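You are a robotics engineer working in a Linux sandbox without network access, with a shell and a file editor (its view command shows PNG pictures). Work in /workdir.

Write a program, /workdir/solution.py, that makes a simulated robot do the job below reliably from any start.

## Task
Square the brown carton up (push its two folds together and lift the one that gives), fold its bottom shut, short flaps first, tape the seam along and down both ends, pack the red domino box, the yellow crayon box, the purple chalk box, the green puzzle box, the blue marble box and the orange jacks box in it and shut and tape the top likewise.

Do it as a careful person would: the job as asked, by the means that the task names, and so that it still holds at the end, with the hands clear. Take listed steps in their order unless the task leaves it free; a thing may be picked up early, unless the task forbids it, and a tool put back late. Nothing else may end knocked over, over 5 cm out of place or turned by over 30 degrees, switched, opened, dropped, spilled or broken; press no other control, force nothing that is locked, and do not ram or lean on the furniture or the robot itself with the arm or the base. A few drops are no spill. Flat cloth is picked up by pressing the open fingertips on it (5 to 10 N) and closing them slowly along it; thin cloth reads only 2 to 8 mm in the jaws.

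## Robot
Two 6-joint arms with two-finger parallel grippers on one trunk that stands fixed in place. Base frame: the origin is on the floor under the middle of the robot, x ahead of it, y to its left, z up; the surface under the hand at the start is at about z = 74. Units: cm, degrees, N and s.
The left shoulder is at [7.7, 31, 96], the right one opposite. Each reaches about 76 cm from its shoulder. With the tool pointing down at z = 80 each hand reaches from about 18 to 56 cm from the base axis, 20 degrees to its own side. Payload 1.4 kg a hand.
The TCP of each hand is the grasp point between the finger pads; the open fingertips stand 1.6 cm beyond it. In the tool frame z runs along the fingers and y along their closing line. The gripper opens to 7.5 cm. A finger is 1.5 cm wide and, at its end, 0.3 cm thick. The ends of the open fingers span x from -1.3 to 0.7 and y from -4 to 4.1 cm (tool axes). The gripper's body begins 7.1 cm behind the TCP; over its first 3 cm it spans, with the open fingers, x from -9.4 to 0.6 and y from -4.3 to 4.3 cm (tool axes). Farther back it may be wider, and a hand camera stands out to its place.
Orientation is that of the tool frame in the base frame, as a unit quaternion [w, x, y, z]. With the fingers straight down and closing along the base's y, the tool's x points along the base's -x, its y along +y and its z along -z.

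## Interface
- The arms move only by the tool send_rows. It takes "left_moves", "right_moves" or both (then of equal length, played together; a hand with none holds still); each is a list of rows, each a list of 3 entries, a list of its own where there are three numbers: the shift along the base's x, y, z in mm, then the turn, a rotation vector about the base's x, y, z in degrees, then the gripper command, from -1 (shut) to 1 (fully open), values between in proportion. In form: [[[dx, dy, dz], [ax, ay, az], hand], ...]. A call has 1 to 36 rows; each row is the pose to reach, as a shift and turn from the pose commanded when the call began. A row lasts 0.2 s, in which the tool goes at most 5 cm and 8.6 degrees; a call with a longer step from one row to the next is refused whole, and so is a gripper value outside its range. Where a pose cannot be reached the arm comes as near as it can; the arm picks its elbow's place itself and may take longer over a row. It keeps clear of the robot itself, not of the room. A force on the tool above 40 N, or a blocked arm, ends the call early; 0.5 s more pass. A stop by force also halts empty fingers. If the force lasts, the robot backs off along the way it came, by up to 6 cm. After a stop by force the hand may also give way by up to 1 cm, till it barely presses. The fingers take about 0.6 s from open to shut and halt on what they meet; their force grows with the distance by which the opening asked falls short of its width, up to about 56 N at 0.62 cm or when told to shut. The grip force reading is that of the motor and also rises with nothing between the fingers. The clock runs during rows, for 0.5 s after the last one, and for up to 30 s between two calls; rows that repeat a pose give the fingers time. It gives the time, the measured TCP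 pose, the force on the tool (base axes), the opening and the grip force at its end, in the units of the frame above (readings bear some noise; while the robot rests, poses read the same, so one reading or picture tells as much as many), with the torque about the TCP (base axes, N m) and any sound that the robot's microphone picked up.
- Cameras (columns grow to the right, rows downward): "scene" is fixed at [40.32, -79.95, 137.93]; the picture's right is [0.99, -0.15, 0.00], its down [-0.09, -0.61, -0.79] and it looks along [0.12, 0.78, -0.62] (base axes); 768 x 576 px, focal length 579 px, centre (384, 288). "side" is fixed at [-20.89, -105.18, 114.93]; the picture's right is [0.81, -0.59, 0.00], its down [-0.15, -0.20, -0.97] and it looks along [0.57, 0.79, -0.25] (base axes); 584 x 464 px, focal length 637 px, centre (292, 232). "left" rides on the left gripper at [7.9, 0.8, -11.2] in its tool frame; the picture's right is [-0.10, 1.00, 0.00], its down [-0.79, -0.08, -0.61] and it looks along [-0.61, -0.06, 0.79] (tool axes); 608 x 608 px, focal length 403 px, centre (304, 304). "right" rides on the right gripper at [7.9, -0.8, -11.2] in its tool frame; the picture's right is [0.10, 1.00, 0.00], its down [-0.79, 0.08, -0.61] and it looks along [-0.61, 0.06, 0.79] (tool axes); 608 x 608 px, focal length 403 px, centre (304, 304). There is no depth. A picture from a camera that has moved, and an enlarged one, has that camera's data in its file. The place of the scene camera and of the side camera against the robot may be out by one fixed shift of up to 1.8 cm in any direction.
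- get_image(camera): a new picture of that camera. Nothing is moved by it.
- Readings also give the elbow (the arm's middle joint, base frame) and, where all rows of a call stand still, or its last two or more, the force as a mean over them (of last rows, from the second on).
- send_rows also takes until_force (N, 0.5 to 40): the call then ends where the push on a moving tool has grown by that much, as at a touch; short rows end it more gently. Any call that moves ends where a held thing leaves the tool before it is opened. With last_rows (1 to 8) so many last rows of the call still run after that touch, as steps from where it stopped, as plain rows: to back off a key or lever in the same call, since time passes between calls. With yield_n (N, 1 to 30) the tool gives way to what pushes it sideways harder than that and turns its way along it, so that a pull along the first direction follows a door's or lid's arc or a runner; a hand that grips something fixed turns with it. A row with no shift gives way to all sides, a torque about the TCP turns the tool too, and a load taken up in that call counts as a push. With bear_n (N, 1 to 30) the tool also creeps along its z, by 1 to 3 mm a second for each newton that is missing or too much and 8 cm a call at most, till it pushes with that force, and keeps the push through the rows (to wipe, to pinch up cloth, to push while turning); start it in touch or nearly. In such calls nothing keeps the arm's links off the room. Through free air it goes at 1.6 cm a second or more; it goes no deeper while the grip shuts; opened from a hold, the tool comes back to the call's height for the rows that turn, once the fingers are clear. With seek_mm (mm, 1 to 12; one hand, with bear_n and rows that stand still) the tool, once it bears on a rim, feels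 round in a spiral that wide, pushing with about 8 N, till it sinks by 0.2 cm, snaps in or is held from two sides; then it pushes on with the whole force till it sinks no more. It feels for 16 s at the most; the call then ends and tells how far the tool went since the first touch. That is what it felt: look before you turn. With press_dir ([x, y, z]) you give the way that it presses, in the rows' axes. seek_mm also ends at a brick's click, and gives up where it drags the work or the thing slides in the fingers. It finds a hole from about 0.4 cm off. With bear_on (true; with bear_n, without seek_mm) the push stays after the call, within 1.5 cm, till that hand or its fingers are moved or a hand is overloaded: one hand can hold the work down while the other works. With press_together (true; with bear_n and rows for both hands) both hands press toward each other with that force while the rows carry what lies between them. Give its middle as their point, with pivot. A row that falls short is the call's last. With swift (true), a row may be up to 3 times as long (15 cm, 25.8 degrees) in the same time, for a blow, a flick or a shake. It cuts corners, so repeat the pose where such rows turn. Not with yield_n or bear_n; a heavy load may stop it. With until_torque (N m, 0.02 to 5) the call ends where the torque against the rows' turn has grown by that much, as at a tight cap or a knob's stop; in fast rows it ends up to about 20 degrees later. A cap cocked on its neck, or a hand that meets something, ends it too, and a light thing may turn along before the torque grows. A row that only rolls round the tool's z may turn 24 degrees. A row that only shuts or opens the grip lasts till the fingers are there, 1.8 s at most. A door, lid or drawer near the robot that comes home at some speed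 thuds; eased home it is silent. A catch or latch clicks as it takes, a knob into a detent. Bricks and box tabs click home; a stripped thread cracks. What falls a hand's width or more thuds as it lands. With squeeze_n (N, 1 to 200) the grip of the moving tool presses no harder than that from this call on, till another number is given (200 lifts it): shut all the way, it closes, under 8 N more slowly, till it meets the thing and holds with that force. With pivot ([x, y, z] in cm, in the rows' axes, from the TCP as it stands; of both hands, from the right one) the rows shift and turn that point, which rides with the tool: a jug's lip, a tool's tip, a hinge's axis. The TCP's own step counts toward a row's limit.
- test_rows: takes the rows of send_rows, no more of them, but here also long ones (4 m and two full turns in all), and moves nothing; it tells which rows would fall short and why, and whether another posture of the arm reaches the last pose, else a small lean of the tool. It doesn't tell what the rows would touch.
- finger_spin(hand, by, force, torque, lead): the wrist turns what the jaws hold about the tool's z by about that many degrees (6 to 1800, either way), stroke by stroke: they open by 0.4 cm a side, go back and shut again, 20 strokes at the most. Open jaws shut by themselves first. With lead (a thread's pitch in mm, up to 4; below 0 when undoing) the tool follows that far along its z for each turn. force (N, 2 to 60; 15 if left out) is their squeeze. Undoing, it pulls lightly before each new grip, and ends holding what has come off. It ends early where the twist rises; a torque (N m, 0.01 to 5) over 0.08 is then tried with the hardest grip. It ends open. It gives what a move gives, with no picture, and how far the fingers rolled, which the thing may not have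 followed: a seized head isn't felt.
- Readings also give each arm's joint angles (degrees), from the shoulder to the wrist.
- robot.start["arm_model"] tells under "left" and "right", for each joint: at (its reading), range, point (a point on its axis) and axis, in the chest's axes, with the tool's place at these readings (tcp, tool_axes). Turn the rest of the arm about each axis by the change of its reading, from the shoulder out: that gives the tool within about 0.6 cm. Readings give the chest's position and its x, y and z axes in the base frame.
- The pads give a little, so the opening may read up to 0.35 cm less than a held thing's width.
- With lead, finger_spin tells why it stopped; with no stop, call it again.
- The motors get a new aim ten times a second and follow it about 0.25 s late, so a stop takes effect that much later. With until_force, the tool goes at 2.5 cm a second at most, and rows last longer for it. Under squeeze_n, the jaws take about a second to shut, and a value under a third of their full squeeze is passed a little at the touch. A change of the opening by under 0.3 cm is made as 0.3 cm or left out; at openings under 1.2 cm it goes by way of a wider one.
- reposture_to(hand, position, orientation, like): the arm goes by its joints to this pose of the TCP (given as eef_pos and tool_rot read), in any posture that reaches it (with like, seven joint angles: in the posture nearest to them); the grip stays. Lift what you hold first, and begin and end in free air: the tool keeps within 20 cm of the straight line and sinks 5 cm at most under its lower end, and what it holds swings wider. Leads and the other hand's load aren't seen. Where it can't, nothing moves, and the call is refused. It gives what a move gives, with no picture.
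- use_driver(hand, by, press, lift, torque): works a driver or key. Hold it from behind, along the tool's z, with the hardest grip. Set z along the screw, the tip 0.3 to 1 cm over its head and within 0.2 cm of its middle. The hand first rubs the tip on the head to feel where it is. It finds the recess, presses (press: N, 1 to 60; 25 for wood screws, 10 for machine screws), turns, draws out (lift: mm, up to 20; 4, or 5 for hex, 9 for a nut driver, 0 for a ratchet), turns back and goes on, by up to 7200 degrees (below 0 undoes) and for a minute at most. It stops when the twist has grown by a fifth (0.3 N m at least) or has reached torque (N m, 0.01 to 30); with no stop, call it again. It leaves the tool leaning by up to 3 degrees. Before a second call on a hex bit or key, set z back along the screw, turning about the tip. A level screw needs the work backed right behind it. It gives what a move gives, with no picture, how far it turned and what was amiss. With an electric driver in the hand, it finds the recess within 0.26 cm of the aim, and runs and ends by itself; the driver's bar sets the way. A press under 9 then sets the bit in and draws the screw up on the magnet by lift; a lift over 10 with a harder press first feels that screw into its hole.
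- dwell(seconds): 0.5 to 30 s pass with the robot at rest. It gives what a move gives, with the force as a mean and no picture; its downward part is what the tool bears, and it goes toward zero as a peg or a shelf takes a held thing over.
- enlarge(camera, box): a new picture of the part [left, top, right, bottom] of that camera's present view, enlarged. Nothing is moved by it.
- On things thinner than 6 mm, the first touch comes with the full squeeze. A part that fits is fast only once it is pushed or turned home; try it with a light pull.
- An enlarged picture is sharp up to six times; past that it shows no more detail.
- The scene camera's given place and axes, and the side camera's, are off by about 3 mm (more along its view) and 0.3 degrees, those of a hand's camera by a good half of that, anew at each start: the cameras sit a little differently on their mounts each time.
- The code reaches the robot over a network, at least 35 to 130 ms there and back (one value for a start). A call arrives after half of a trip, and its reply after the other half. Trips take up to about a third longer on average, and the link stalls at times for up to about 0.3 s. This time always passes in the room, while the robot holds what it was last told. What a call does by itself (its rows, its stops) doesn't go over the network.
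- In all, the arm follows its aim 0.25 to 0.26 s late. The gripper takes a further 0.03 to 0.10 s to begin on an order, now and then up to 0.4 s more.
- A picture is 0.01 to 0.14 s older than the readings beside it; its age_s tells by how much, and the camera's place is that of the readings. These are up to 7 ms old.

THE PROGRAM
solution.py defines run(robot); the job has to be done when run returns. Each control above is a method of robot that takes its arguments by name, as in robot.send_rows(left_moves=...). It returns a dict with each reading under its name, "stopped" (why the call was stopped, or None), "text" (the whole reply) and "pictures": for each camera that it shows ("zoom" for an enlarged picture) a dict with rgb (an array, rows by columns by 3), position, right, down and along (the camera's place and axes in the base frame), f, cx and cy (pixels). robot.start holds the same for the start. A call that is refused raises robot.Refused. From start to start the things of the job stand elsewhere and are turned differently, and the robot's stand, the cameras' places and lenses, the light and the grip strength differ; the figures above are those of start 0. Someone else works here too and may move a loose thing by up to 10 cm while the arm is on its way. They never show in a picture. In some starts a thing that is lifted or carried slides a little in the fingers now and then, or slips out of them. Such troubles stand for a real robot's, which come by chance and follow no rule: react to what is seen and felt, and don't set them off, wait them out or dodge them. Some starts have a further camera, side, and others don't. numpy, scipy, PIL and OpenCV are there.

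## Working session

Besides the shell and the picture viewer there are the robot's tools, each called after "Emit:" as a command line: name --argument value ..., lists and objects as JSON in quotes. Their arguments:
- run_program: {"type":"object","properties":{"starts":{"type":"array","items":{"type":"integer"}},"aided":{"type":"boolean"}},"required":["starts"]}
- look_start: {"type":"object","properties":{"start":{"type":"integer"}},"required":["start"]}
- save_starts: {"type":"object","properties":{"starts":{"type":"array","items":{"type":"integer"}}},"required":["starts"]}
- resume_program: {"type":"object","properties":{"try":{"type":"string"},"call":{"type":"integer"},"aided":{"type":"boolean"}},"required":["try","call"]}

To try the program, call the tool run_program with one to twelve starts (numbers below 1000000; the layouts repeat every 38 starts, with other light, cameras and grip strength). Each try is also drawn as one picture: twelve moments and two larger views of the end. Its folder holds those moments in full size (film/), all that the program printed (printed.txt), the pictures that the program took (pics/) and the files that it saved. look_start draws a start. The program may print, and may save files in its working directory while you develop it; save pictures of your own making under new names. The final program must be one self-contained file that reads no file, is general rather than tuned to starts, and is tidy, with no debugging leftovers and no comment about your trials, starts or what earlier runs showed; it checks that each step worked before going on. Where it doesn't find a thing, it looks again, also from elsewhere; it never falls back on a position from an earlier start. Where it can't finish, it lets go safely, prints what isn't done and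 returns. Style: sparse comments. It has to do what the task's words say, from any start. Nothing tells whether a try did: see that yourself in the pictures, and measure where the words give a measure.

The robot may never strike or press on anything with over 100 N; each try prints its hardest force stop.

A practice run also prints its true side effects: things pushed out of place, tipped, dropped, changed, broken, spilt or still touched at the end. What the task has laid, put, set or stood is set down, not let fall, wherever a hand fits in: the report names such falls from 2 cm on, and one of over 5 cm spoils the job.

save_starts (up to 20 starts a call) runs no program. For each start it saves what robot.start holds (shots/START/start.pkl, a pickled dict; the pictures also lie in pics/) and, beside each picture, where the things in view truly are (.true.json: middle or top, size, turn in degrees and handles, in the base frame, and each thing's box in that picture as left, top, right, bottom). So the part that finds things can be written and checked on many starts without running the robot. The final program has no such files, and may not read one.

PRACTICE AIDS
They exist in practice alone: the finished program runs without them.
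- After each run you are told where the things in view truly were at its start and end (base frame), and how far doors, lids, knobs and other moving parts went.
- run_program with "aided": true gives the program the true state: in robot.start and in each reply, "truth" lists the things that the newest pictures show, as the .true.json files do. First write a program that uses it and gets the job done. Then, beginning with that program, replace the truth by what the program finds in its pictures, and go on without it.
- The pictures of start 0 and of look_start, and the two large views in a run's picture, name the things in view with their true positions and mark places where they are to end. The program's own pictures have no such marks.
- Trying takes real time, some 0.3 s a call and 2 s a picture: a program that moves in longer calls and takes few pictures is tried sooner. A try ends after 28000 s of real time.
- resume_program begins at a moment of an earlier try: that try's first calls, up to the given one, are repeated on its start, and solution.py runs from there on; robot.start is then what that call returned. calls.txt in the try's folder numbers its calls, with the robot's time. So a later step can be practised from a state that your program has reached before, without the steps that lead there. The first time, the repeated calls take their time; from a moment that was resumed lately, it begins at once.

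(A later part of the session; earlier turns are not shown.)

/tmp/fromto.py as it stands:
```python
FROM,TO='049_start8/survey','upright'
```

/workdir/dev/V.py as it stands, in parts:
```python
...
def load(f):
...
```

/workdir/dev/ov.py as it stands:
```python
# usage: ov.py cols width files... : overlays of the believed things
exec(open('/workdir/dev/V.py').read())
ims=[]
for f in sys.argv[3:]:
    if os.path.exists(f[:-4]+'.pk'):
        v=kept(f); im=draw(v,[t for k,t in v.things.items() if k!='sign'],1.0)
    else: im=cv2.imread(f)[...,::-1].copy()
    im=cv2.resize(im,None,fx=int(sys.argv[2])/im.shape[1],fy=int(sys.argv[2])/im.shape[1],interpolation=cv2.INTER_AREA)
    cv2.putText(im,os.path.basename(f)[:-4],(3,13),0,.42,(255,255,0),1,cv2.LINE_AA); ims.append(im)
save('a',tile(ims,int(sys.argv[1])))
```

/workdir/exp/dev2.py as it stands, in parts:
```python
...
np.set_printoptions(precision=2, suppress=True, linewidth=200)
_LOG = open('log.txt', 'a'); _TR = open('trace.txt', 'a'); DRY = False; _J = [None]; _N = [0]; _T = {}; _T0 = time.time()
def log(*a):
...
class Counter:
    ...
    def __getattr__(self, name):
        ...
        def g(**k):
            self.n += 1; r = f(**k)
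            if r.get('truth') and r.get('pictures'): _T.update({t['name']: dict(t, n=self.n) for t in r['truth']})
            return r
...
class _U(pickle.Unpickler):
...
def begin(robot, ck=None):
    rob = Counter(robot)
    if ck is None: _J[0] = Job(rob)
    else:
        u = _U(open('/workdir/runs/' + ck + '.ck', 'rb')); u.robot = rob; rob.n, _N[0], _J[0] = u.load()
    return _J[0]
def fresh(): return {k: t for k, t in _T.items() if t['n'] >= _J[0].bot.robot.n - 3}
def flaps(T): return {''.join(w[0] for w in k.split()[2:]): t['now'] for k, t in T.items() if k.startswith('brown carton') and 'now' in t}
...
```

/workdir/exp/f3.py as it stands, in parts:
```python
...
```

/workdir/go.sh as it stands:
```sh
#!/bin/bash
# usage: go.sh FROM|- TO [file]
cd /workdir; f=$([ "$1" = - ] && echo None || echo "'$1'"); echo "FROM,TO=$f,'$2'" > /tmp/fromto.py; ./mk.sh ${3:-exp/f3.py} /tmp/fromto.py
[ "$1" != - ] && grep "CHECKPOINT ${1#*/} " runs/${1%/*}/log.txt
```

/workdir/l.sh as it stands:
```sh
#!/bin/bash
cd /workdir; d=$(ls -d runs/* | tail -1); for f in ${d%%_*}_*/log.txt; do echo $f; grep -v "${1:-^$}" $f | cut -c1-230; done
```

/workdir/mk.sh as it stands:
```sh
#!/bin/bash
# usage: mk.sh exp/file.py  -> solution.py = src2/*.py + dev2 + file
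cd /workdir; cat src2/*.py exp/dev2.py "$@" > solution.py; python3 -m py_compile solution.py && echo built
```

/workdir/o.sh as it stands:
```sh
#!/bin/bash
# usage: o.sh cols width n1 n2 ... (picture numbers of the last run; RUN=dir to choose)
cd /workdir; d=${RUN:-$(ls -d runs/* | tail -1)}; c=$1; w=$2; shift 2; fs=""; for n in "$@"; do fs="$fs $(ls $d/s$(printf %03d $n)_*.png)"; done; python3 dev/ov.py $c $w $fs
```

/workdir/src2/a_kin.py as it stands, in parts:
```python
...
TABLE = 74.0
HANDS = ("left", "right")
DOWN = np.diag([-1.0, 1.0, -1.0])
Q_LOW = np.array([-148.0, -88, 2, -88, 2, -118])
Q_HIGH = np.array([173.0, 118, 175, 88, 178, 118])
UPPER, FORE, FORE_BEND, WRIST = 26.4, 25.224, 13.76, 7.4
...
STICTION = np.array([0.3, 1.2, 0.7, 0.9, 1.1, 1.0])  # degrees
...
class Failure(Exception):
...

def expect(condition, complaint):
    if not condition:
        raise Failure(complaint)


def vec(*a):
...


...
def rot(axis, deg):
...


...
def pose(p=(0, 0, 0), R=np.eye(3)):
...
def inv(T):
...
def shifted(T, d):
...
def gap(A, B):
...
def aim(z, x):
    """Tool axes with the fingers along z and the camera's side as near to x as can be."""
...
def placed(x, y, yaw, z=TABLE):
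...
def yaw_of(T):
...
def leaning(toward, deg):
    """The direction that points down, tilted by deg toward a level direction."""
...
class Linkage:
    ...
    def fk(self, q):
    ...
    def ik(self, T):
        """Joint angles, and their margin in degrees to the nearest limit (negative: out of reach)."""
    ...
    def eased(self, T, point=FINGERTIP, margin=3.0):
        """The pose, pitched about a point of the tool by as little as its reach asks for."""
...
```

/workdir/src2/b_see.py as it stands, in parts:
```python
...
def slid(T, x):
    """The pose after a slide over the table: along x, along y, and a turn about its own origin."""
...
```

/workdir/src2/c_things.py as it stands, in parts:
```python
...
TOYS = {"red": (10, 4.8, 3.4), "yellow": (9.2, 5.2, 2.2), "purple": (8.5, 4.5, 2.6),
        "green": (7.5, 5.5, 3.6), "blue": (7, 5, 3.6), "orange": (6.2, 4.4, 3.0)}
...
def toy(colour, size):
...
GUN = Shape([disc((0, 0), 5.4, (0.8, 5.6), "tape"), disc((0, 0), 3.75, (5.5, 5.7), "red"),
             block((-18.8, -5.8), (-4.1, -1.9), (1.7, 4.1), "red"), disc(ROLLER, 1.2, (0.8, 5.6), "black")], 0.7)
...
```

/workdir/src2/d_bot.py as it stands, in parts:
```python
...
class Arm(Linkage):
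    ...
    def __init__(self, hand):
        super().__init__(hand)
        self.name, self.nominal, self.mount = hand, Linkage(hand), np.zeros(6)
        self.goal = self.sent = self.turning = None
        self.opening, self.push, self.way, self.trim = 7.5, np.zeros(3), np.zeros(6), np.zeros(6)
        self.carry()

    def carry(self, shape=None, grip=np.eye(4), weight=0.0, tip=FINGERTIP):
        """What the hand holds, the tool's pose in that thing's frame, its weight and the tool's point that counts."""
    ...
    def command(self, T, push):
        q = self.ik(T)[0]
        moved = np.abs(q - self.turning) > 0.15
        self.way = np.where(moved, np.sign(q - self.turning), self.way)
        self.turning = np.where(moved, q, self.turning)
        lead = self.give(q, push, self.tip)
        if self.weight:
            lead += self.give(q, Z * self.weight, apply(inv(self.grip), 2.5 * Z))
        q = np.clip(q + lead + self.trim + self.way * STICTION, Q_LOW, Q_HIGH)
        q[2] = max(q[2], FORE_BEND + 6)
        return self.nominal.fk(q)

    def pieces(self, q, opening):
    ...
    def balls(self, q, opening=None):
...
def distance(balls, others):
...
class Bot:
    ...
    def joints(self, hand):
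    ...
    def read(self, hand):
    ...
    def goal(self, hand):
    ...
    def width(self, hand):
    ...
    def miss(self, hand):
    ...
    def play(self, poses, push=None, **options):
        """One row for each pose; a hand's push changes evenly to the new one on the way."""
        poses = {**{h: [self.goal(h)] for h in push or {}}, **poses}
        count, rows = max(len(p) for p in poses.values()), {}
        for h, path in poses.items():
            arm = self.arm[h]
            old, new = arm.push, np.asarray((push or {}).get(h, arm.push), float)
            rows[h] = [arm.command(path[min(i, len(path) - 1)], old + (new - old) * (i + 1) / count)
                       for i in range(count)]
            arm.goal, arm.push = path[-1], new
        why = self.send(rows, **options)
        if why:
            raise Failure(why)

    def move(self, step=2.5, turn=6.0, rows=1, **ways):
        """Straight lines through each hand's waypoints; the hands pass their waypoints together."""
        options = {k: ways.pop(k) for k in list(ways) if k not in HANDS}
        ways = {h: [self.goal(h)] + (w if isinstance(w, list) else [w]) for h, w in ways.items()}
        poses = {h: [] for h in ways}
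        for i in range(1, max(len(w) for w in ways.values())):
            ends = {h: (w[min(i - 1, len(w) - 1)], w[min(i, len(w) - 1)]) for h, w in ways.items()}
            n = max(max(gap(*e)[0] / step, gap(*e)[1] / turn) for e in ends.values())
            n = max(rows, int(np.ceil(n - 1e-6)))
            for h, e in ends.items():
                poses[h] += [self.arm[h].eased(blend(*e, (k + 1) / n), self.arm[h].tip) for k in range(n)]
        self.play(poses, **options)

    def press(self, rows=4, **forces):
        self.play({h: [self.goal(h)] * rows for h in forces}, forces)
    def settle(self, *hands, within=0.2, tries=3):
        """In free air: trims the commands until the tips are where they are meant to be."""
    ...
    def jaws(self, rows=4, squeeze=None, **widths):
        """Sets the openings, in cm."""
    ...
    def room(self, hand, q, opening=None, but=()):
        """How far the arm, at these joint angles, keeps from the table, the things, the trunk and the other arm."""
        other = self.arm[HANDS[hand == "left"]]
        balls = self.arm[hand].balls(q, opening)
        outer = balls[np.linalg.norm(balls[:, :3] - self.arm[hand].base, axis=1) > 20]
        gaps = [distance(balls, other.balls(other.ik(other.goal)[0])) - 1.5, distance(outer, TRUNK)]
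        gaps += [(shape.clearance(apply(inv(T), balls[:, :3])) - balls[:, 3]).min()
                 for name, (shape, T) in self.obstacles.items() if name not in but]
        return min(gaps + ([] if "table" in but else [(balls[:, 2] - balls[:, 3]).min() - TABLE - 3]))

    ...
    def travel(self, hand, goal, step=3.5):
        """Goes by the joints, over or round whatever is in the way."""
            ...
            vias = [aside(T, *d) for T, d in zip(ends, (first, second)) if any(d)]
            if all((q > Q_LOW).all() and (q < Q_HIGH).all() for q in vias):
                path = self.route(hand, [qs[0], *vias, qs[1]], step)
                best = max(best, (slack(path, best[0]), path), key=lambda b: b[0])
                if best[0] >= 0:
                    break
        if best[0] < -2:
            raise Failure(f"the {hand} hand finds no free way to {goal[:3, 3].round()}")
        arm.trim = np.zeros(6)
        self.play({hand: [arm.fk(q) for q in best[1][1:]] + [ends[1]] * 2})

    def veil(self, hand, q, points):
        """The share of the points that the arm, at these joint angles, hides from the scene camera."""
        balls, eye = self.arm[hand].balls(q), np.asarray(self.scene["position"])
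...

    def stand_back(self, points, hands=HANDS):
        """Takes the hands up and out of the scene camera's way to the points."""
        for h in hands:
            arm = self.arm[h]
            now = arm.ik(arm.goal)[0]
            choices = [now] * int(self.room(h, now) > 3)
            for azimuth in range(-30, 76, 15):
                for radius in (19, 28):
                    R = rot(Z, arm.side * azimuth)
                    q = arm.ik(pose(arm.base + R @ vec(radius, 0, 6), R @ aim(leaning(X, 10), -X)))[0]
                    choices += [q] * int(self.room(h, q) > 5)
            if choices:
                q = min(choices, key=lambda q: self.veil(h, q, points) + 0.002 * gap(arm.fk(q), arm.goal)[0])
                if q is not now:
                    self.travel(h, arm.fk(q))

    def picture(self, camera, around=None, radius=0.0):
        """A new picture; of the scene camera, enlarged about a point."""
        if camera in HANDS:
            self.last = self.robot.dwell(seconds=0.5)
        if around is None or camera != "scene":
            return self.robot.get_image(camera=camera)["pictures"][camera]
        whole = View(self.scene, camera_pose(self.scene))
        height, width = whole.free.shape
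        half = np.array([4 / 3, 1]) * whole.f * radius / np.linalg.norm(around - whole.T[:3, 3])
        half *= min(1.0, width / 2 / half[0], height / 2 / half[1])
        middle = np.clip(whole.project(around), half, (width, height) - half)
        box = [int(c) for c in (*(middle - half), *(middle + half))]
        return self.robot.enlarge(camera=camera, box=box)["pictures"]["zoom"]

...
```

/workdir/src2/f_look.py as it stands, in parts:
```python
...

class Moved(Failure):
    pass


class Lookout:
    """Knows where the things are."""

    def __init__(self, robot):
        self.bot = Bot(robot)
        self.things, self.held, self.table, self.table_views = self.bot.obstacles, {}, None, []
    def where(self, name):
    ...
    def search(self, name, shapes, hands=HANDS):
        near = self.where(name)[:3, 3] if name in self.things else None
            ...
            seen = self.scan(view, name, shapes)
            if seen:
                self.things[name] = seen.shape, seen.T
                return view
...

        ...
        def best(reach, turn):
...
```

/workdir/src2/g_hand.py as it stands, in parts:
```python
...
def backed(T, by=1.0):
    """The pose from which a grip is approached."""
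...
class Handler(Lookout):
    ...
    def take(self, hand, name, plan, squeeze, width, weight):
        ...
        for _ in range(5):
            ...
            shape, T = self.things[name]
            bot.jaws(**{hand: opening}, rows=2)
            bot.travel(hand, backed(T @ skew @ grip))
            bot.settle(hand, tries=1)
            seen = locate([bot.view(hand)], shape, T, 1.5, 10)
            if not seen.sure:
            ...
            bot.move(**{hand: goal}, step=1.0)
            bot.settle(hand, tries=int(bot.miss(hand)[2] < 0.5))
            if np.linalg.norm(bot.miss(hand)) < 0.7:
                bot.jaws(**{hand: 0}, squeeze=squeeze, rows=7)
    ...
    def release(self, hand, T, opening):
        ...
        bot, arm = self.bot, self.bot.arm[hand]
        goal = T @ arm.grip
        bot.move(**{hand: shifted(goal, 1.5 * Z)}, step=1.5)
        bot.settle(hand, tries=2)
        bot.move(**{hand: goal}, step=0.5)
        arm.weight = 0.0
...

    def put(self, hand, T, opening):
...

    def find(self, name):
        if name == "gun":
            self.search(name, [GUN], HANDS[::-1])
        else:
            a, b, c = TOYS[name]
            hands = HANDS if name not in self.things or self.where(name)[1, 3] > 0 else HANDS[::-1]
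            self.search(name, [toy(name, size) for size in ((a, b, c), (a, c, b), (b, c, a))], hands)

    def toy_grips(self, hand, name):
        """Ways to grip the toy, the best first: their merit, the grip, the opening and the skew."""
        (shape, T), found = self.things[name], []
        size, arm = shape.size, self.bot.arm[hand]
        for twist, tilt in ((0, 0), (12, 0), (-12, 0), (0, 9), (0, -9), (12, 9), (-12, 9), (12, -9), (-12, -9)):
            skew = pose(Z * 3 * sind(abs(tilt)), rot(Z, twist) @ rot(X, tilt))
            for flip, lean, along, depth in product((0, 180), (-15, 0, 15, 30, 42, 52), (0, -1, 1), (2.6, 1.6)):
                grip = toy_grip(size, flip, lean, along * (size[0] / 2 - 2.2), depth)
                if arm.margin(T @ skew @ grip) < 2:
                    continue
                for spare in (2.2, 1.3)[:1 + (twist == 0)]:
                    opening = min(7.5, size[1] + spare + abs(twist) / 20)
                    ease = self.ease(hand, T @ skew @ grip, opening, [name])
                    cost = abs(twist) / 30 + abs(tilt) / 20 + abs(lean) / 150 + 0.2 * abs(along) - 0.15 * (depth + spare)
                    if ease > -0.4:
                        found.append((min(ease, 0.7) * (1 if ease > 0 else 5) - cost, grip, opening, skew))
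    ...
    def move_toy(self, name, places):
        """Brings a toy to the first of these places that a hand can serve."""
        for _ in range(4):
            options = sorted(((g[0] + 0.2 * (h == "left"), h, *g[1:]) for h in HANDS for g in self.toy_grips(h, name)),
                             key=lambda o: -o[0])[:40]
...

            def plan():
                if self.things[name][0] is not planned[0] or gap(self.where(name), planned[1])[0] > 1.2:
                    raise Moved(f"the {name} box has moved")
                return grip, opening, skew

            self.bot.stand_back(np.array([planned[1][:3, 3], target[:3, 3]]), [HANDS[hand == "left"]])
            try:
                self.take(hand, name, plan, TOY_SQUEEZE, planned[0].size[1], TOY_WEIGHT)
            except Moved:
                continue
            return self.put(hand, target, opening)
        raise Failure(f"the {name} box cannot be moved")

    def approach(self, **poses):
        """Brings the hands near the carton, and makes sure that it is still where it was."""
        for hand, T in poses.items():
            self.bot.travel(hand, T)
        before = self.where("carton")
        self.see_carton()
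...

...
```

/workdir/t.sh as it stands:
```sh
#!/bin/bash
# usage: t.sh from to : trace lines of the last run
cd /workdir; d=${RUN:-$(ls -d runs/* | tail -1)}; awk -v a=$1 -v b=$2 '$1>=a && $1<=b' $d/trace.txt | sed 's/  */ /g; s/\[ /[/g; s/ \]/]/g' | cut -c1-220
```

View /workdir/runs/050_start8/film.png

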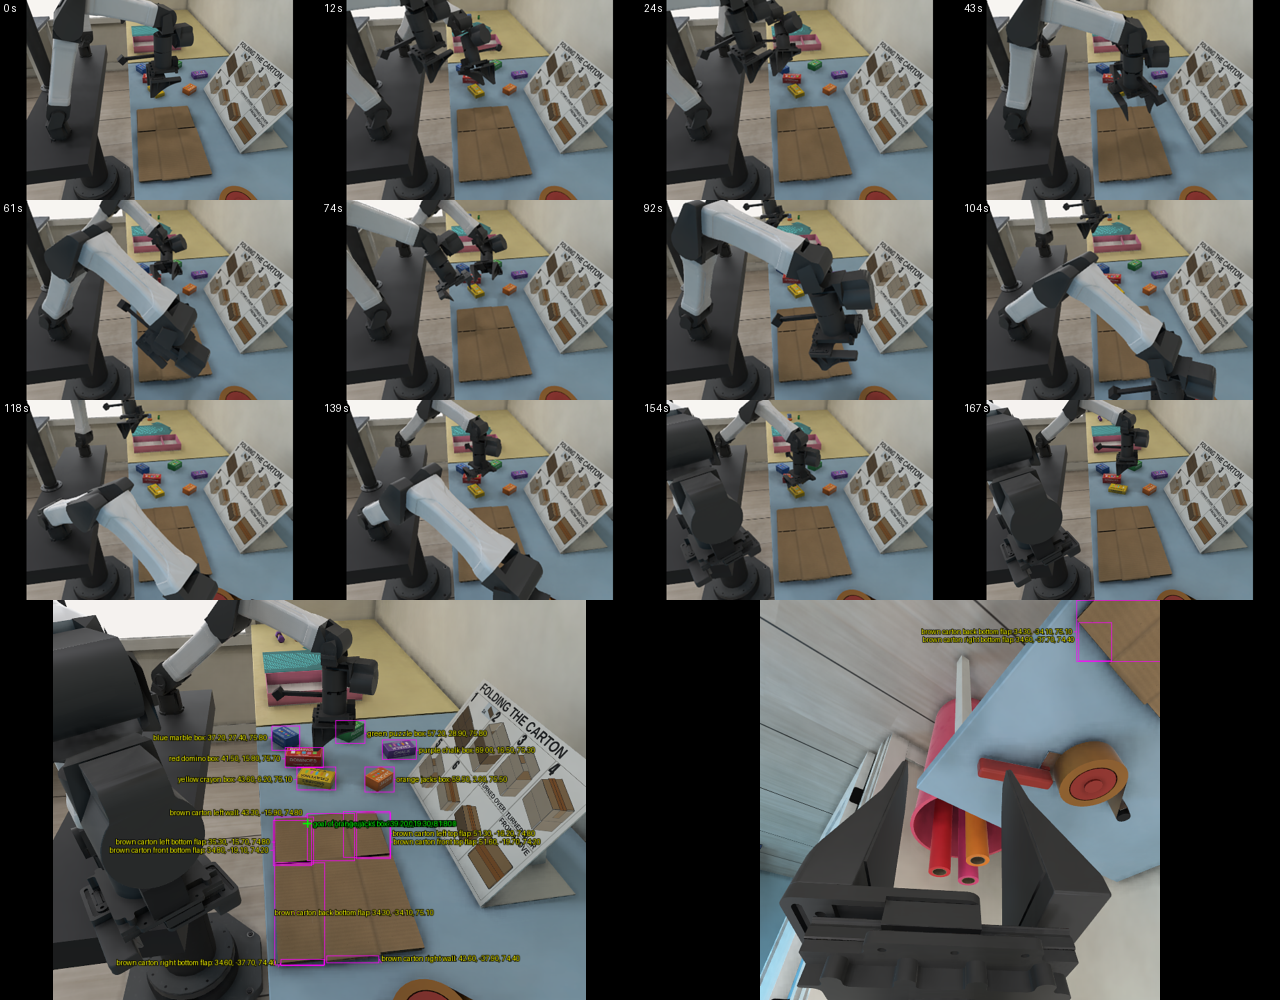

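```bash
cd /workdir; python3 - <<'E'
import re
def sub(f,a,b,n=1):
    s=open(f).read(); assert a in s,(f,a); open(f,'w').write(s.replace(a,b) if n==0 else s.replace(a,b,n))
open('dev/ed.py','w').write('''def sub(f,a,b,n=1):
    f=f if '/' in f else next(x for x in __import__('glob').glob('/workdir/src2/'+f+'_*.py'))
    s=open(f).read(); assert a in s,(f,a); open(f,'w').write(s.replace(a,b) if n==0 else s.replace(a,b,n))
def between(f,a,b,new):
    f=f if '/' in f else next(x for x in __import__('glob').glob('/workdir/src2/'+f+'_*.py'))
    s=open(f).read(); i=s.index(a); k=s.index(b,i+1) if b else len(s); open(f,'w').write(s[:i]+new+s[k:])
''')
exec(open('dev/ed.py').read())
sub('a','''def expect(condition''','''class Moved(Failure):
    pass


class Slipped(Failure):
    pass


def expect(condition''')
sub('f','''class Moved(Failure):
    pass


''','')
sub('d','''            raise Failure(why)
''','''            raise (Slipped if "left the tool" in why else Failure)(why)
''')
sub('g','''            bot.settle(hand, tries=int(bot.miss(hand)[2] < 0.5))
            if np.linalg.norm(bot.miss(hand)) < 0.7:''','''            bot.settle(hand, within=0.3, tries=2 * int(bot.miss(hand)[2] < 1.0))
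            if np.linalg.norm(bot.miss(hand)) < 0.9:''')
sub('g','''            if seen:
''' if 0 else '''    def find(self, name):
        if name == "gun":
            self.search(name, [GUN], HANDS[::-1])
        else:
            a, b, c = TOYS[name]
            hands = HANDS if name not in self.things or self.where(name)[1, 3] > 0 else HANDS[::-1]
            self.search(name, [toy(name, size) for size in ((a, b, c), (a, c, b), (b, c, a))], hands)
''','''    def find(self, name):
        if name == "gun":
            self.search(name, [GUN], HANDS[::-1])
            return
        (a, b, c), before = TOYS[name], self.where(name)
        shapes = [toy(name, size) for size in ((a, b, c), (a, c, b), (b, c, a))]
        self.search(name, shapes, HANDS if before[1, 3] > 0 else HANDS[::-1])
        shape, T = self.things[name]
        self.things[name] = shape, slid(T, (0, 0, 180 * (T[:3, 0] @ before[:3, 0] < 0)))

    def find_dropped(self):
        """Looks for whatever has slipped out of a hand."""
        bot = self.bot
        bot.jaws(**{hand: 0 for hand in self.held})
        for hand, (name, shape) in list(self.held.items()):
            if bot.width(hand) < 1.0:
                T = bot.read(hand) @ inv(bot.arm[hand].grip)
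                bot.arm[hand].carry()
                del self.held[hand]
                self.things[name] = shape, placed(T[0, 3], T[1, 3], yaw_of(T))
                bot.move(**{hand: shifted(bot.goal(hand), 5 * Z)})
                self.find(name)
''')
sub('g','''                if self.things[name][0] is not planned[0] or gap(self.where(name), planned[1])[0] > 1.2:
''','''                off = gap(self.where(name), planned[1])
                if self.things[name][0] is not planned[0] or off[0] > 1.2 or off[1] > 8:
''')
sub('g','''            except Moved:
                continue
            return self.put(hand, target, opening)
''','''                return self.put(hand, target, opening)
            except Moved:
                pass
            except Slipped:
                self.find_dropped()
''')
sub('g','''        for _ in range(4):
            options = sorted''','''        for _ in range(6):
            options = sorted''')
sub('exp/dev2.py','''            if r.get('truth') and''','''            if not DRY and name in ('send_rows', 'dwell') and _J[0]:
                b = _J[0].bot; old, b.last = b.last, r
                pickle.dump((self.n, name, k, {h: (a.nominal.ik(a.sent)[0], b.joints(h), a.way.copy(), a.trim.copy(), a.push.copy(), a.weight) for h, a in b.arm.items()}), _JL); _JL.flush(); b.last = old
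            if r.get('truth') and''')
sub('exp/dev2.py',"DRY = False;","_JL = open('joints.pk', 'ab'); DRY = False;")
E
./go.sh 049_start8/survey upright
```

```text
built
CHECKPOINT survey call 64 t 96.5 real 67
```

Emit:
resume_program --try "049_start8" --call 64 --aided true

```text
start 8: the program ran to its end; ended at 222 s after 76 calls; force stops 0; side effects: none; picture: runs/051_start8/film.png
truly, at the start (base frame, cm): brown carton middle [43.2, -19.4, 74.2], turned -92.0 degrees; red domino box middle [41.5, 15.8, 75.7], turned -13.0 degrees; brown carton inside top [39.2, -19.3, 81.8], turned -92.0 degrees; yellow crayon box middle [42.1, 4.5, 75.1], turned 111.0 degrees; purple chalk box middle [69.0, 16.5, 75.3], turned -173.0 degrees; green puzzle box middle [57.2, 28.9, 75.8], turned 40.0 degrees; blue marble box middle [37.2, 27.4, 75.8], turned -57.0 degrees; orange jacks box middle [59.5, 2.6, 75.5], turned -144.0 degrees; brown carton left bottom flap middle [35.3, -15.7, 74.8], turned to 0.0 degrees (shut 90.0, open 0.0); brown carton front bottom flap middle [34.8, -19.1, 74.2], turned to 0.0 degrees (shut 90.0, open 0.0); brown carton left wall middle [43.3, -15.9, 74.8], turned to 2.0 degrees (shut 90.0, open 0.0); brown carton back bottom flap middle [34.3, -34.1, 75.1], turned to 0.0 degrees (shut 90.0, open 0.0); brown carton back wall middle [42.7, -34.4, 75.1], turned to 178.0 degrees (shut 90.0, open 0.0); brown carton left top flap middle [51.3, -16.2, 74.8], turned to 0.0 degrees (shut 90.0, open 0.0); brown carton front top flap middle [51.6, -19.7, 74.2], turned to 0.0 degrees (shut 90.0, open 0.0); brown carton right bottom flap middle [34.6, -37.7, 74.4], turned to -0.0 degrees (shut 90.0, open 0.0)
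truly, at the end (base frame, cm): brown carton middle [43.2, -19.4, 74.2], turned -92.0 degrees; red domino box middle [41.5, 15.8, 75.7], turned -13.0 degrees; brown carton inside top [39.2, -19.3, 81.8], turned -92.0 degrees; yellow crayon box middle [54.6, 13.8, 75.1], turned -89.0 degrees; purple chalk box middle [69.0, 16.5, 75.3], turned -173.0 degrees; green puzzle box middle [57.2, 28.9, 75.8], turned 40.0 degrees; blue marble box middle [37.2, 27.4, 75.8], turned -57.0 degrees; orange jacks box middle [35.6, 8.1, 75.5], turned 160.0 degrees; brown carton left wall middle [43.3, -15.9, 74.8], turned to 2.0 degrees (shut 90.0, open 0.0); brown carton left top flap middle [51.3, -16.2, 74.8], turned to 0.0 degrees (shut 90.0, open 0.0); brown carton left bottom flap middle [35.3, -15.7, 74.8], turned to 0.0 degrees (shut 90.0, open 0.0); brown carton front top flap middle [51.6, -19.7, 74.2], turned to 0.0 degrees (shut 90.0, open 0.0); brown carton front bottom flap middle [34.8, -19.1, 74.2], turned to 0.0 degrees (shut 90.0, open 0.0); brown carton back wall middle [42.7, -34.4, 75.1], turned to 178.0 degrees (shut 90.0, open 0.0); brown carton back top flap middle [51.1, -34.7, 75.1], turned to 0.0 degrees (shut 90.0, open 0.0); brown carton back bottom flap middle [34.3, -34.1, 75.1], turned to 0.0 degrees (shut 90.0, open 0.0)
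truly, parts that move: brown carton left bottom flap turns from 90 (shut) to 0 (open) degrees: 0 at the start, 0 to 0 on the way, 0 at the end; brown carton front bottom flap turns from 90 (shut) to 0 (open) degrees: 0 at the start, 0 to 0 on the way, 0 at the end; brown carton left wall turns from 90 (shut) to 0 (open) degrees: 2 at the start, 2 to 2 on the way, 2 at the end; brown carton back bottom flap turns from 90 (shut) to 0 (open) degrees: 0 at the start, 0 to 0 on the way, 0 at the end; brown carton back wall turns from 90 (shut) to 0 (open) degrees: 178 at the start, 178 to 178 on the way, 178 at the end; brown carton left top flap turns from 90 (shut) to 0 (open) degrees: 0 at the start, 0 to 0 on the way, 0 at the end; brown carton front top flap turns from 90 (shut) to 0 (open) degrees: 0 at the start, 0 to 0 on the way, 0 at the end; brown carton right bottom flap turns from 90 (shut) to 0 (open) degrees: -0 at the start, -0 to -0 on the way, -0 at the end
```

```bash
cd /workdir; ./l.sh
```

```text
runs/051_start8/log.txt
   carton(42.9,-26.8,-92) sign(68.2,-16.6,1) red(41.4,16.0,-13)e[-0.1  0.2]0 purple(69.0,16.7,7)e[0.  0.2]-0 green(57.1,29.2,40)e[-0.1  0.3]0 blue(37.1,27.5,-58)e[-0.1  0.1]-1 gun(46.9,-60.5,20)e[-0.4 -0. ]-1 yellow(54.0,14.0,90)e
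CHECKPOINT room call 135 t 205.4 real 82
  !! STOP clamp:1339>approach:1274 row 5 (row 5: the arm would meet the other arm; short by 2.9 cm and 0.0 degrees)
  !! FAIL approach:1274>travel:778 row 5 (row 5: the arm would meet the other arm; short by 2.9 cm and 0.0 degrees)
ABORT Failure('row 5 (row 5: the arm would meet the other arm; short by 2.9 cm and 0.0 degrees)') [('main', 1927), ('<lambda>', 1922), ('square', 1571), ('slide', 1372), ('<genexpr>', 1372), ('clamp', 1339), ('approach', 1274), ('
  TRUE abort [43.2, -19.4, 74.2] yaw -92.0 tilt 0 wall 2.0 
```

```bash
cd /workdir; ./t.sh 130 145; ./o.sh 2 480 $(ls runs/051_start8/s*.png | tail -2 | sed 's/.*\/s0*\([0-9]*\)_.*/\1/'); cat > /tmp/t1.py <<'E'
exec(open('/workdir/dev/V.py').read())
f=open('/workdir/runs/051_start8/joints.pk','rb'); L=[]
try:
    while 1: L.append(pickle.load(f))
except EOFError: pass
for n,name,k,d in L[-6:]:
    print(n,name,list(k),{h:(d[h][0].round(),d[h][1].round()) for h in d})
E
python3 /tmp/t1.py
```

```text
130 release:1148>settle:717 r [36.2 8. 76.6] e[-0.1 0.1 0.1] r0 w4.3
131 put:1162>release:1149 r [36.4 8.2 75.2] e[0. 0.4 0.1] r1 w4.3
132 put:1162>release:1151 r [36.3 8.2 75.] e[-0. 0.4 -0.] r1 w4.3 p[-0. -0. -1.]
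133 put:1162>release:1152 r [36.4 8.2 75.] e[0. 0.3 -0.] r1 w4.3
134 release:1153>jaws:724 r [36.4 8.2 75.1] e[0.1 0.3 0.] r1 w6.6
135 move_toy:1264>put:1163 r [34.4 8.7 81.6] e[0.2 0.1 -0.5] r0 w6.6
137 clamp:1338>jaws:724 l [53.7 14.1 82.6] e[-0.3 0.4 0.5] r1 w0.0 r [34.3 8.6 82.] e[0.1 -0.1 -0.1] r0 w0.0
139 approach:1274>travel:778 l [43.3 -4.8 82.] e[0. 0. 0.] r0 w0.0
133 send_rows ['right_moves'] {'left': (array([ 14.,  54.,  54.,  68.,  90., 103.]), array([ 14.,  54.,  56.,  68.,  90., 103.])), 'right': (array([ 62.,  56.,  80.,  38., 130.,  81.]), array([ 62.,  55.,  79.,  38., 131.,  81.]))}
134 send_rows ['right_moves'] {'left': (array([ 14.,  54.,  54.,  68.,  90., 103.]), array([ 14.,  54.,  55.,  68.,  90., 102.])), 'right': (array([ 62.,  56.,  80.,  38., 130.,  81.]), array([ 62.,  55.,  79.,  38., 131.,  81.]))}
135 send_rows ['right_moves'] {'left': (array([ 14.,  54.,  54.,  68.,  90., 103.]), array([ 14.,  54.,  56.,  67.,  90., 102.])), 'right': (array([ 65.,  47.,  74.,  54., 133.,  85.]), array([ 64.,  49.,  73.,  53., 132.,  84.]))}
137 send_rows ['left_moves', 'right_moves'] {'left': (array([ 14.,  54.,  54.,  68.,  90., 103.]), array([ 14.,  54.,  55.,  67.,  90., 103.])), 'right': (array([ 65.,  47.,  74.,  54., 133.,  85.]), array([ 64.,  48.,  73.,  54., 132.,  85.]))}
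138 send_rows ['left_moves'] {'left': (array([ 40.,  32.,  70.,  54.,  65., -80.]), array([ 40.,  32.,  70.,  56.,  66., -79.])), 'right': (array([ 65.,  47.,  74.,  54., 133.,  85.]), array([ 64.,  48.,  73.,  54., 132.,  85.]))}
139 send_rows ['left_moves'] {'left': (array([ 40.,  45.,  86.,  28.,  65., -80.]), array([ 40.,  41.,  83.,  34.,  66., -79.])), 'right': (array([ 65.,  47.,  74.,  54., 133.,  85.]), array([ 64.,  48.,  73.,  54., 132.,  85.]))}
```

View /workdir/pics/a.png

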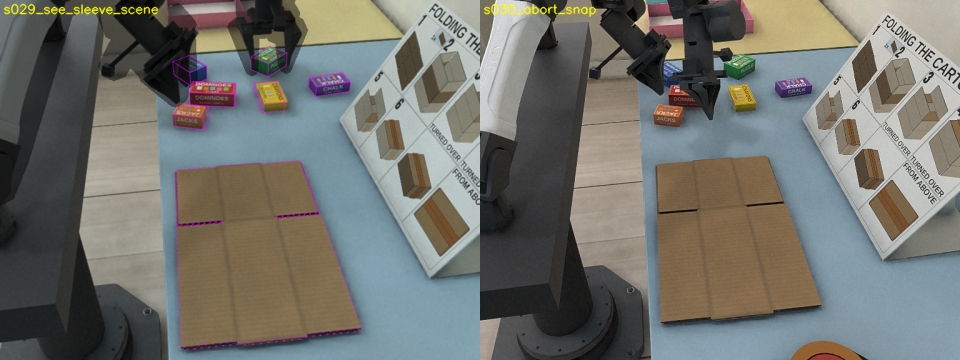

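```bash
cd /workdir; cat > /tmp/t1.py <<'E'
exec(open('/workdir/dev/V.py').read())
def J(run):
    f=open(f'/workdir/runs/{run}/joints.pk','rb'); L=[]
    try:
        while 1: L.append(pickle.load(f))
    except EOFError: return L
L=J('051_start8'); prev=None
for n,name,k,d in L:
    h='right'
    if (h+'_moves' in k or name=='dwell') and n<112:
        c,m,w,t,p,wt=d[h]; print(n,name[0],len(k.get(h+'_moves',[])),'cmd-m',(c-m).round(2),'way',w.astype(int),'dm',(m-prev).round(1) if prev is not None else '', wt or '')
    prev=d[h][1]
E
python3 /tmp/t1.py | sed 's/  */ /g; s/\[ /[/g; s/ \]/]/g'
```

```text
65 s 2 cmd-m [-0.55 -1.22 -0.34 0.21 -0.68 -0.3] way [-1 -1 -1 1 -1 -1] dm 
66 s 9 cmd-m [0.28 1.23 -0.95 -1.17 -0.68 -0.53] way [1 1 -1 -1 -1 -1] dm [8.4 27.4 -10.6 -24.1 -5.8 -22.2] 
67 s 2 cmd-m [0.28 1.12 -0.84 -0.97 0.84 0.75] way [1 1 -1 -1 1 1] dm [-0. 0.1 -0.3 -0.5 0.8 0.9] 
68 d 0 cmd-m [0.25 1.16 -0.9 -0.89 0.72 0.61] way [1 1 -1 -1 1 1] dm [0. -0. 0.1 -0.1 0.1 0.1] 
70 s 2 cmd-m [0.34 0.57 1.05 -1.91 0.76 0.44] way [1 1 1 -1 1 1] dm [0.5 4.2 2.1 -5.3 0. 0.5] 
71 s 2 cmd-m [0.23 -1.96 1.4 -1.2 -0.77 -0.89] way [1 -1 1 -1 -1 -1] dm [0.1 -0.1 0.2 -1.4 -0.8 -0.9] 
72 s 2 cmd-m [0.21 -1.53 0.77 0.73 0.71 -0.79] way [1 -1 1 1 1 -1] dm [0. -1. 1. 0.1 0.8 -0.1] 
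73 s 4 cmd-m [0.25 1.46 0.45 -1.06 0.4 0.69] way [1 1 1 -1 1 1] dm [0.2 4. 1.2 -5.5 0.4 0.7] 
74 s 2 cmd-m [0.22 1.21 -0.75 0.41 -1.04 0.25] way [1 1 -1 1 -1 1] dm [0. 1.1 -0.5 0.5 -1. 0.4] 
75 s 2 cmd-m [0.21 1.13 -1.02 0.3 -0.91 -0.82] way [1 1 -1 1 -1 -1] dm [0. 0.1 -0.1 0.1 -0.1 -1.1] 
76 s 7 cmd-m [0.25 1.07 -0.83 0.16 -0.88 -0.54] way [1 1 -1 1 -1 -1] dm [-0. 0.1 -0.2 0.1 -0. -0.3] 
77 s 4 cmd-m [0.17 -2.87 -2.72 -1.13 -2.3 -0.08] way [1 -1 -1 1 -1 -1] dm [0.1 -3.5 -1.6 4. -0.4 -0.3] 4.5
78 s 13 cmd-m [-0.36 -0.13 -0.34 -0.92 -3.55 -0.62] way [-1 1 1 -1 -1 -1] dm [-9.9 3.5 -9.8 14.2 -7.9 -44.1] 4.5
79 s 2 cmd-m [-0.41 0.06 -0.15 -1.86 -3.57 -0.6] way [-1 1 1 -1 -1 -1] dm [0. 2.1 2.5 -4. 0. -0.] 4.5
80 s 2 cmd-m [-0.41 0.17 -0.18 -1.23 -1.39 -0.23] way [-1 1 1 -1 1 -1] dm [-0.1 0.3 0. -0.9 0.2 -0.4] 4.5
81 s 2 cmd-m [-0.43 0.16 -0.23 0.3 -1.66 0.84] way [-1 1 1 1 1 1] dm [0. 0. 0. 0.5 0.6 1.1] 4.5
82 s 3 cmd-m [-0.39 -0.22 0.76 -2.16 -1.77 0.65] way [-1 1 1 -1 1 1] dm [-0. 1.7 -0.1 -1.6 0.1 0.2] 4.5
83 s 3 cmd-m [-0.37 1.63 1.64 -1.34 0.9 0.02] way [-1 1 1 -1 1 1] dm [-0. 0.1 0.1 -0.2 0.4 0.4] 
84 s 1 cmd-m [-0.37 1.29 1.47 -1.41 0.87 0.02] way [-1 1 1 -1 1 1] dm [0. -0. -0. 0. 0. 0.] 
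85 s 4 cmd-m [-0.6 1.64 0.98 -3.56 1.68 -0.43] way [-1 1 1 -1 1 1] dm [0.2 -0.3 0.5 2.1 -0.8 0.4] 
86 s 6 cmd-m [-0.63 -1.77 -0.91 1.22 0.43 -0.97] way [-1 -1 -1 1 1 -1] dm [-1. -5.4 -5.9 10. 1.2 -2.5] 
87 d 0 cmd-m [-0.61 -1.71 -0.73 0.39 0.4 -0.89] way [-1 -1 -1 1 1 -1] dm [-0. -0.1 -0.2 0.8 0. -0.1] 
92 d 0 cmd-m [-0.57 -1.55 -0.75 0.51 0.37 -0.99] way [-1 -1 -1 1 1 -1] dm [0. -0.1 0.1 -0.1 0.1 0.1] 
```

```bash
cd /workdir; python3 - <<'E'
exec(open('dev/ed.py').read())
sub('d','''        self.carry()

    def carry''','''        self.lag = np.array([-STICTION, STICTION])
        self.carry()

    def carry''')
sub('d','''        q = np.clip(q + lead + self.trim + self.way * STICTION, Q_LOW, Q_HIGH)
        q[2] = max(q[2], FORE_BEND + 6)
        return self.nominal.fk(q)
''','''        q = np.clip(q + lead + self.trim + np.where(self.way > 0, self.lag[1], self.lag[0]), Q_LOW, Q_HIGH)
        q[2] = max(q[2], FORE_BEND + 6)
        return self.nominal.fk(q)

    def learn(self, before, now):
        """Notes by how much each joint has stopped short of its command, after a move through free air."""
        short = np.clip(self.nominal.ik(self.sent)[0] - now, -2.5, 2.5)
        for side, sign in enumerate((-1, 1)):
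            telling = (self.way == sign) & ((now - before) * sign > 2)
            self.lag[side] += 0.35 * telling * (short - self.lag[side])
''')
sub('d','''        arm.trim = np.zeros(6)
        self.play({hand: [arm.fk(q) for q in best[1][1:]] + [ends[1]] * 2})
''','''        arm.trim = np.zeros(6)
        self.play({hand: [arm.fk(q) for q in best[1][1:]] + [ends[1]] * 3})
        if not arm.weight:
            arm.learn(best[1][max(-5, -len(best[1]))], self.joints(hand))
''')
sub('d','''        self.play(poses, **options)

    def press''','''        if not options and not any(np.any(self.arm[h].push) for h in poses):
            poses = {h: path + path[-1:] * 2 for h, path in poses.items()}
        self.play(poses, **options)

    def press''')
between('d','''    def stand_back''','''    def picture''','''    def rests(self, hand):
        """Joint angles at which the hand is up and out of the way."""
        arm = self.arm[hand]
        turns = [rot(Z, arm.side * azimuth) for azimuth in range(-30, 76, 15)]
        poses = [pose(arm.base + R @ vec(r, 0, 6), R @ aim(leaning(X, 10), -X)) for R in turns for r in (19, 28)]
        return [q for q, _ in map(arm.ik, poses) if self.room(hand, q) > 5]

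    def stand_back(self, points, hands=HANDS):
        """Takes the hands up and out of the scene camera's way to the points."""
        for h in hands:
            arm = self.arm[h]
            now = arm.ik(arm.goal)[0]
            choices = [now] * int(self.room(h, now) > 3) + self.rests(h)
            if choices:
                q = min(choices, key=lambda q: self.veil(h, q, points) + 0.002 * gap(arm.fk(q), arm.goal)[0])
                if q is not now:
                    self.travel(h, arm.fk(q))

    def make_way(self, hand, *poses):
        """Takes the other arm back if it is near the hand's way through these poses."""
        arm, other = self.arm[hand], self.arm[OTHER[hand]]
        stations = [arm.ik(arm.eased(T, arm.tip))[0] for T in (arm.goal, *poses)]
        way = np.vstack([arm.balls(a + t * (b - a)) for a, b in zip(stations, stations[1:]) for t in (0.5, 0.75, 1)])
        if not np.any(other.push) and distance(way, other.balls(other.ik(other.goal)[0])) < 6:
            rest = max(self.rests(other.name), default=None,
                       key=lambda q: min(12, distance(way, other.balls(q))) - 0.02 * gap(other.fk(q), other.goal)[0])
            if rest is not None:
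                self.travel(other.name, other.fk(rest))

''')
sub('d','other = self.arm[HANDS[hand == "left"]]','other = self.arm[OTHER[hand]]')
sub('a','''HANDS = ("left", "right")
''','''HANDS = ("left", "right")
OTHER = {"left": "right", "right": "left"}
''')
sub('g','''            self.bot.stand_back(np.array([planned[1][:3, 3], target[:3, 3]]), [HANDS[hand == "left"]])
''','')
sub('g','''            bot.jaws(**{hand: opening}, rows=2)
            bot.travel(hand, backed(T @ skew @ grip))
''','''            bot.jaws(**{hand: opening}, rows=2)
            bot.make_way(hand, T @ skew @ grip)
            bot.travel(hand, backed(T @ skew @ grip))
''')
sub('g','''        goal = T @ arm.grip
        bot.travel(hand, shifted(goal, 4.5 * Z), step=2.5)
''','''        goal = T @ arm.grip
        bot.make_way(hand, goal)
        bot.travel(hand, shifted(goal, 4.5 * Z), step=2.5)
''')
sub('g','''        for hand, T in poses.items():
            self.bot.travel(hand, T)
''','''        self.bot.make_way(*next(iter(poses.items())))
        for hand, T in poses.items():
            self.bot.travel(hand, T)
''')
sub('exp/dev2.py','''        u = _U(open('/workdir/runs/' + ck + '.ck', 'rb')); u.robot = rob; rob.n, _N[0], _J[0] = u.load()
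''','''        u = _U(open('/workdir/runs/' + ck + '.ck', 'rb')); u.robot = rob; rob.n, _N[0], _J[0] = u.load()
        for a in _J[0].bot.arm.values(): a.__dict__.setdefault('lag', np.array([-STICTION, STICTION]))
''')
E
./go.sh - upright; python3 dev/dry.py 8 -f; ./go.sh 051_start8/room upright
```

```text
built
8: 8s calls 309 rows 2029 pics 41 
built
CHECKPOINT room call 135 t 205.4 real 82
```

Emit:
resume_program --try "051_start8" --call 135 --aided true

```text
start 8: the program ran to its end; ended at 597 s after 207 calls; force stops 0; side effects: none; picture: runs/052_start8/film.png
truly, at the start (base frame, cm): brown carton middle [43.2, -19.4, 74.2], turned -92.0 degrees; red domino box middle [41.5, 15.8, 75.7], turned -13.0 degrees; brown carton inside top [39.2, -19.3, 81.8], turned -92.0 degrees; yellow crayon box middle [42.1, 4.5, 75.1], turned 111.0 degrees; purple chalk box middle [69.0, 16.5, 75.3], turned -173.0 degrees; green puzzle box middle [57.2, 28.9, 75.8], turned 40.0 degrees; blue marble box middle [37.2, 27.4, 75.8], turned -57.0 degrees; orange jacks box middle [59.5, 2.6, 75.5], turned -144.0 degrees; brown carton left bottom flap middle [35.3, -15.7, 74.8], turned to 0.0 degrees (shut 90.0, open 0.0); brown carton front bottom flap middle [34.8, -19.1, 74.2], turned to 0.0 degrees (shut 90.0, open 0.0); brown carton left wall middle [43.3, -15.9, 74.8], turned to 2.0 degrees (shut 90.0, open 0.0); brown carton back bottom flap middle [34.3, -34.1, 75.1], turned to 0.0 degrees (shut 90.0, open 0.0); brown carton back wall middle [42.7, -34.4, 75.1], turned to 178.0 degrees (shut 90.0, open 0.0); brown carton left top flap middle [51.3, -16.2, 74.8], turned to 0.0 degrees (shut 90.0, open 0.0); brown carton front top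 flap middle [51.6, -19.7, 74.2], turned to 0.0 degrees (shut 90.0, open 0.0); brown carton right bottom flap middle [34.6, -37.7, 74.4], turned to -0.0 degrees (shut 90.0, open 0.0)
truly, at the end (base frame, cm): brown carton middle [44.7, -4.3, 74.2], turned -92.0 degrees; red domino box middle [41.5, 16.1, 75.7], turned -10.0 degrees; brown carton inside top [40.8, -4.2, 81.8], turned -92.0 degrees; yellow crayon box middle [54.9, 13.2, 75.1], turned -89.0 degrees; purple chalk box middle [69.0, 16.5, 75.3], turned -173.0 degrees; green puzzle box middle [57.2, 28.9, 75.8], turned 40.0 degrees; blue marble box middle [37.2, 27.4, 75.8], turned -57.0 degrees; orange jacks box middle [35.1, 10.7, 75.5], turned 180.0 degrees; brown carton front bottom flap middle [36.3, -4.1, 74.2], turned to 0.0 degrees (shut 90.0, open 0.0); brown carton back bottom flap middle [35.9, -19.0, 75.1], turned to 0.0 degrees (shut 90.0, open 0.0); brown carton left bottom flap middle [36.8, -0.6, 74.8], turned to 0.0 degrees (shut 90.0, open 0.0); brown carton right bottom flap middle [36.2, -22.6, 74.4], turned to -0.0 degrees (shut 90.0, open 0.0); brown carton back wall middle [44.3, -19.3, 75.1], turned to 178.0 degrees (shut 90.0, open 0.0); brown carton left wall middle [44.8, -0.8, 74.8], turned to 2.0 degrees (shut 90.0, open 0.0); brown carton right wall middle [44.2, -22.8, 74.4], turned to 2.0 degrees (shut 90.0, open 0.0); brown carton front top flap middle [53.1, -4.5, 74.2], turned to 0.0 degrees (shut 90.0, open 0.0)
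truly, parts that move: brown carton left bottom flap turns from 90 (shut) to 0 (open) degrees: 0 at the start, 0 to 0 on the way, 0 at the end; brown carton front bottom flap turns from 90 (shut) to 0 (open) degrees: 0 at the start, 0 to 0 on the way, 0 at the end; brown carton left wall turns from 90 (shut) to 0 (open) degrees: 2 at the start, 2 to 2 on the way, 2 at the end; brown carton back bottom flap turns from 90 (shut) to 0 (open) degrees: 0 at the start, 0 to 0 on the way, 0 at the end; brown carton back wall turns from 90 (shut) to 0 (open) degrees: 178 at the start, 178 to 178 on the way, 178 at the end; brown carton left top flap turns from 90 (shut) to 0 (open) degrees: 0 at the start, 0 to 0 on the way, 0 at the end; brown carton front top flap turns from 90 (shut) to 0 (open) degrees: 0 at the start, 0 to 0 on the way, 0 at the end; brown carton right bottom flap turns from 90 (shut) to 0 (open) degrees: -0 at the start, -0 to -0 on the way, -0 at the end
```

```bash
cd /workdir; ./l.sh
```

```text
runs/052_start8/log.txt
  see clamp:1367>approach:1304 (42.9,-26.8,-92)->(42.9,-26.8,-92) r0 w2 n112 sh0.97 sc0.88 v1 | [43.2, -19.4, 74.2] yaw -92.0 tilt 0 wall 2.0 
  see slide:1400>clamp:1379 (43.0,-24.0,-90)->(43.2,-21.2,-90) r0 w2 n226 sh0.96 sc0.92 v1 | [43.3, -13.8, 74.2] yaw -90.0 tilt 0 wall 2.0 
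  see clamp:1367>approach:1304 (43.2,-21.2,-90)->(43.2,-21.2,-90) r0 w2 n130 sh0.97 sc0.91 v1 | [43.3, -13.8, 74.2] yaw -90.0 tilt 0 wall 2.0 
  see slide:1400>clamp:1379 (43.0,-24.0,-90)->(43.3,-19.4,-91) r0 w2 n219 sh0.74 sc0.75 v1 | [43.5, -11.5, 74.2] yaw -91.0 tilt 0 wall 2.0 
  see clamp:1367>approach:1304 (43.3,-19.4,-91)->(43.3,-18.9,-91) r0 w2 n123 sh0.98 sc0.87 v1 | [43.5, -11.5, 74.2] yaw -91.0 tilt 0 wall 2.0 
  see slide:1400>clamp:1379 (43.0,-24.0,-90)->(43.5,-16.9,-91) r0 w2 n575 sh0.88 sc0.92 v3 | - wall 2.0 
  see clamp:1367>approach:1304 (43.5,-16.9,-91)->(43.6,-16.9,-92) r0 w2 n127 sh0.97 sc0.87 v1 | - wall 2.0 
  see slide:1400>clamp:1379 (43.0,-24.0,-90)->(43.5,-14.5,-91) r0 w2 n562 sh0.86 sc0.91 v3 | [43.9, -7.2, 74.2] yaw -92.0 tilt 0 wall 2.0 
  see clamp:1367>approach:1304 (43.5,-14.5,-91)->(43.6,-14.5,-92) r0 w2 n128 sh0.96 sc0.87 v1 | [43.9, -7.2, 74.2] yaw -92.0 tilt 0 wall 2.0 
  see slide:1400>clamp:1379 (43.0,-24.0,-90)->(43.4,-14.1,-91) r0 w2 n556 sh0.88 sc0.92 v3 | [43.6, -6.8, 74.2] yaw -91.0 tilt 0 wall 2.0 
  see clamp:1367>approach:1304 (43.4,-14.1,-91)->(43.5,-14.1,-91) r0 w2 n128 sh0.97 sc0.86 v1 | [43.6, -6.8, 74.2] yaw -91.0 tilt 0 wall 2.0 
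  see slide:1400>clamp:1379 (43.0,-24.0,-90)->(43.4,-11.6,-90) r0 w2 n538 sh0.83 sc0.91 v3 | [43.5, -4.2, 74.2] yaw -90.0 tilt 0 wall 2.0 
  see clamp:1367>approach:1304 (43.4,-11.6,-90)->(43.5,-11.6,-90) r0 w2 n137 sh0.96 sc0.84 v1 | [43.5, -4.2, 74.2] yaw -90.0 tilt 0 wall 2.0 
  see slide:1400>clamp:1379 (43.0,-24.0,-90)->(43.3,-10.7,-90) r0 w2 n524 sh0.91 sc0.95 v3 | - wall 2.0 
  see clamp:1367>approach:1304 (43.3,-10.7,-90)->(43.4,-10.8,-90) r0 w2 n138 sh0.96 sc0.84 v1 | - wall 2.0 
  see slide:1400>clamp:1379 (43.0,-24.0,-90)->(43.5,-10.1,-90) r0 w2 n515 sh0.80 sc0.92 v3 | - wall 2.0 
  see clamp:1367>approach:1304 (43.5,-10.1,-90)->(43.7,-10.1,-90) r0 w2 n137 sh0.96 sc0.84 v1 | - wall 2.0 
  see slide:1400>clamp:1379 (43.0,-24.0,-90)->(44.0,-14.8,-91) r0 w2 n569 sh0.87 sc0.90 v3 | [44.3, -7.4, 74.2] yaw -91.0 tilt 0 wall 2.0 
  see clamp:1367>approach:1304 (44.0,-14.8,-91)->(44.2,-14.8,-91) r0 w2 n137 sh0.96 sc0.87 v1 | [44.3, -7.4, 74.2] yaw -91.0 tilt 0 wall 2.0 
  see slide:1400>clamp:1379 (43.0,-24.0,-90)->(44.4,-11.7,-92) r0 w2 n535 sh0.90 sc0.93 v3 | [44.7, -4.3, 74.2] yaw -92.0 tilt 0 wall 2.0 
  !! FAIL square:1599>slide:1402 the carton does not slide
ABORT Failure('the carton does not slide') [('main', 1956), ('<lambda>', 1951), ('square', 1599), ('slide', 1402)]
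  TRUE abort [44.7, -4.3, 74.2] yaw -92.0 tilt 0 wall 2.0 
```

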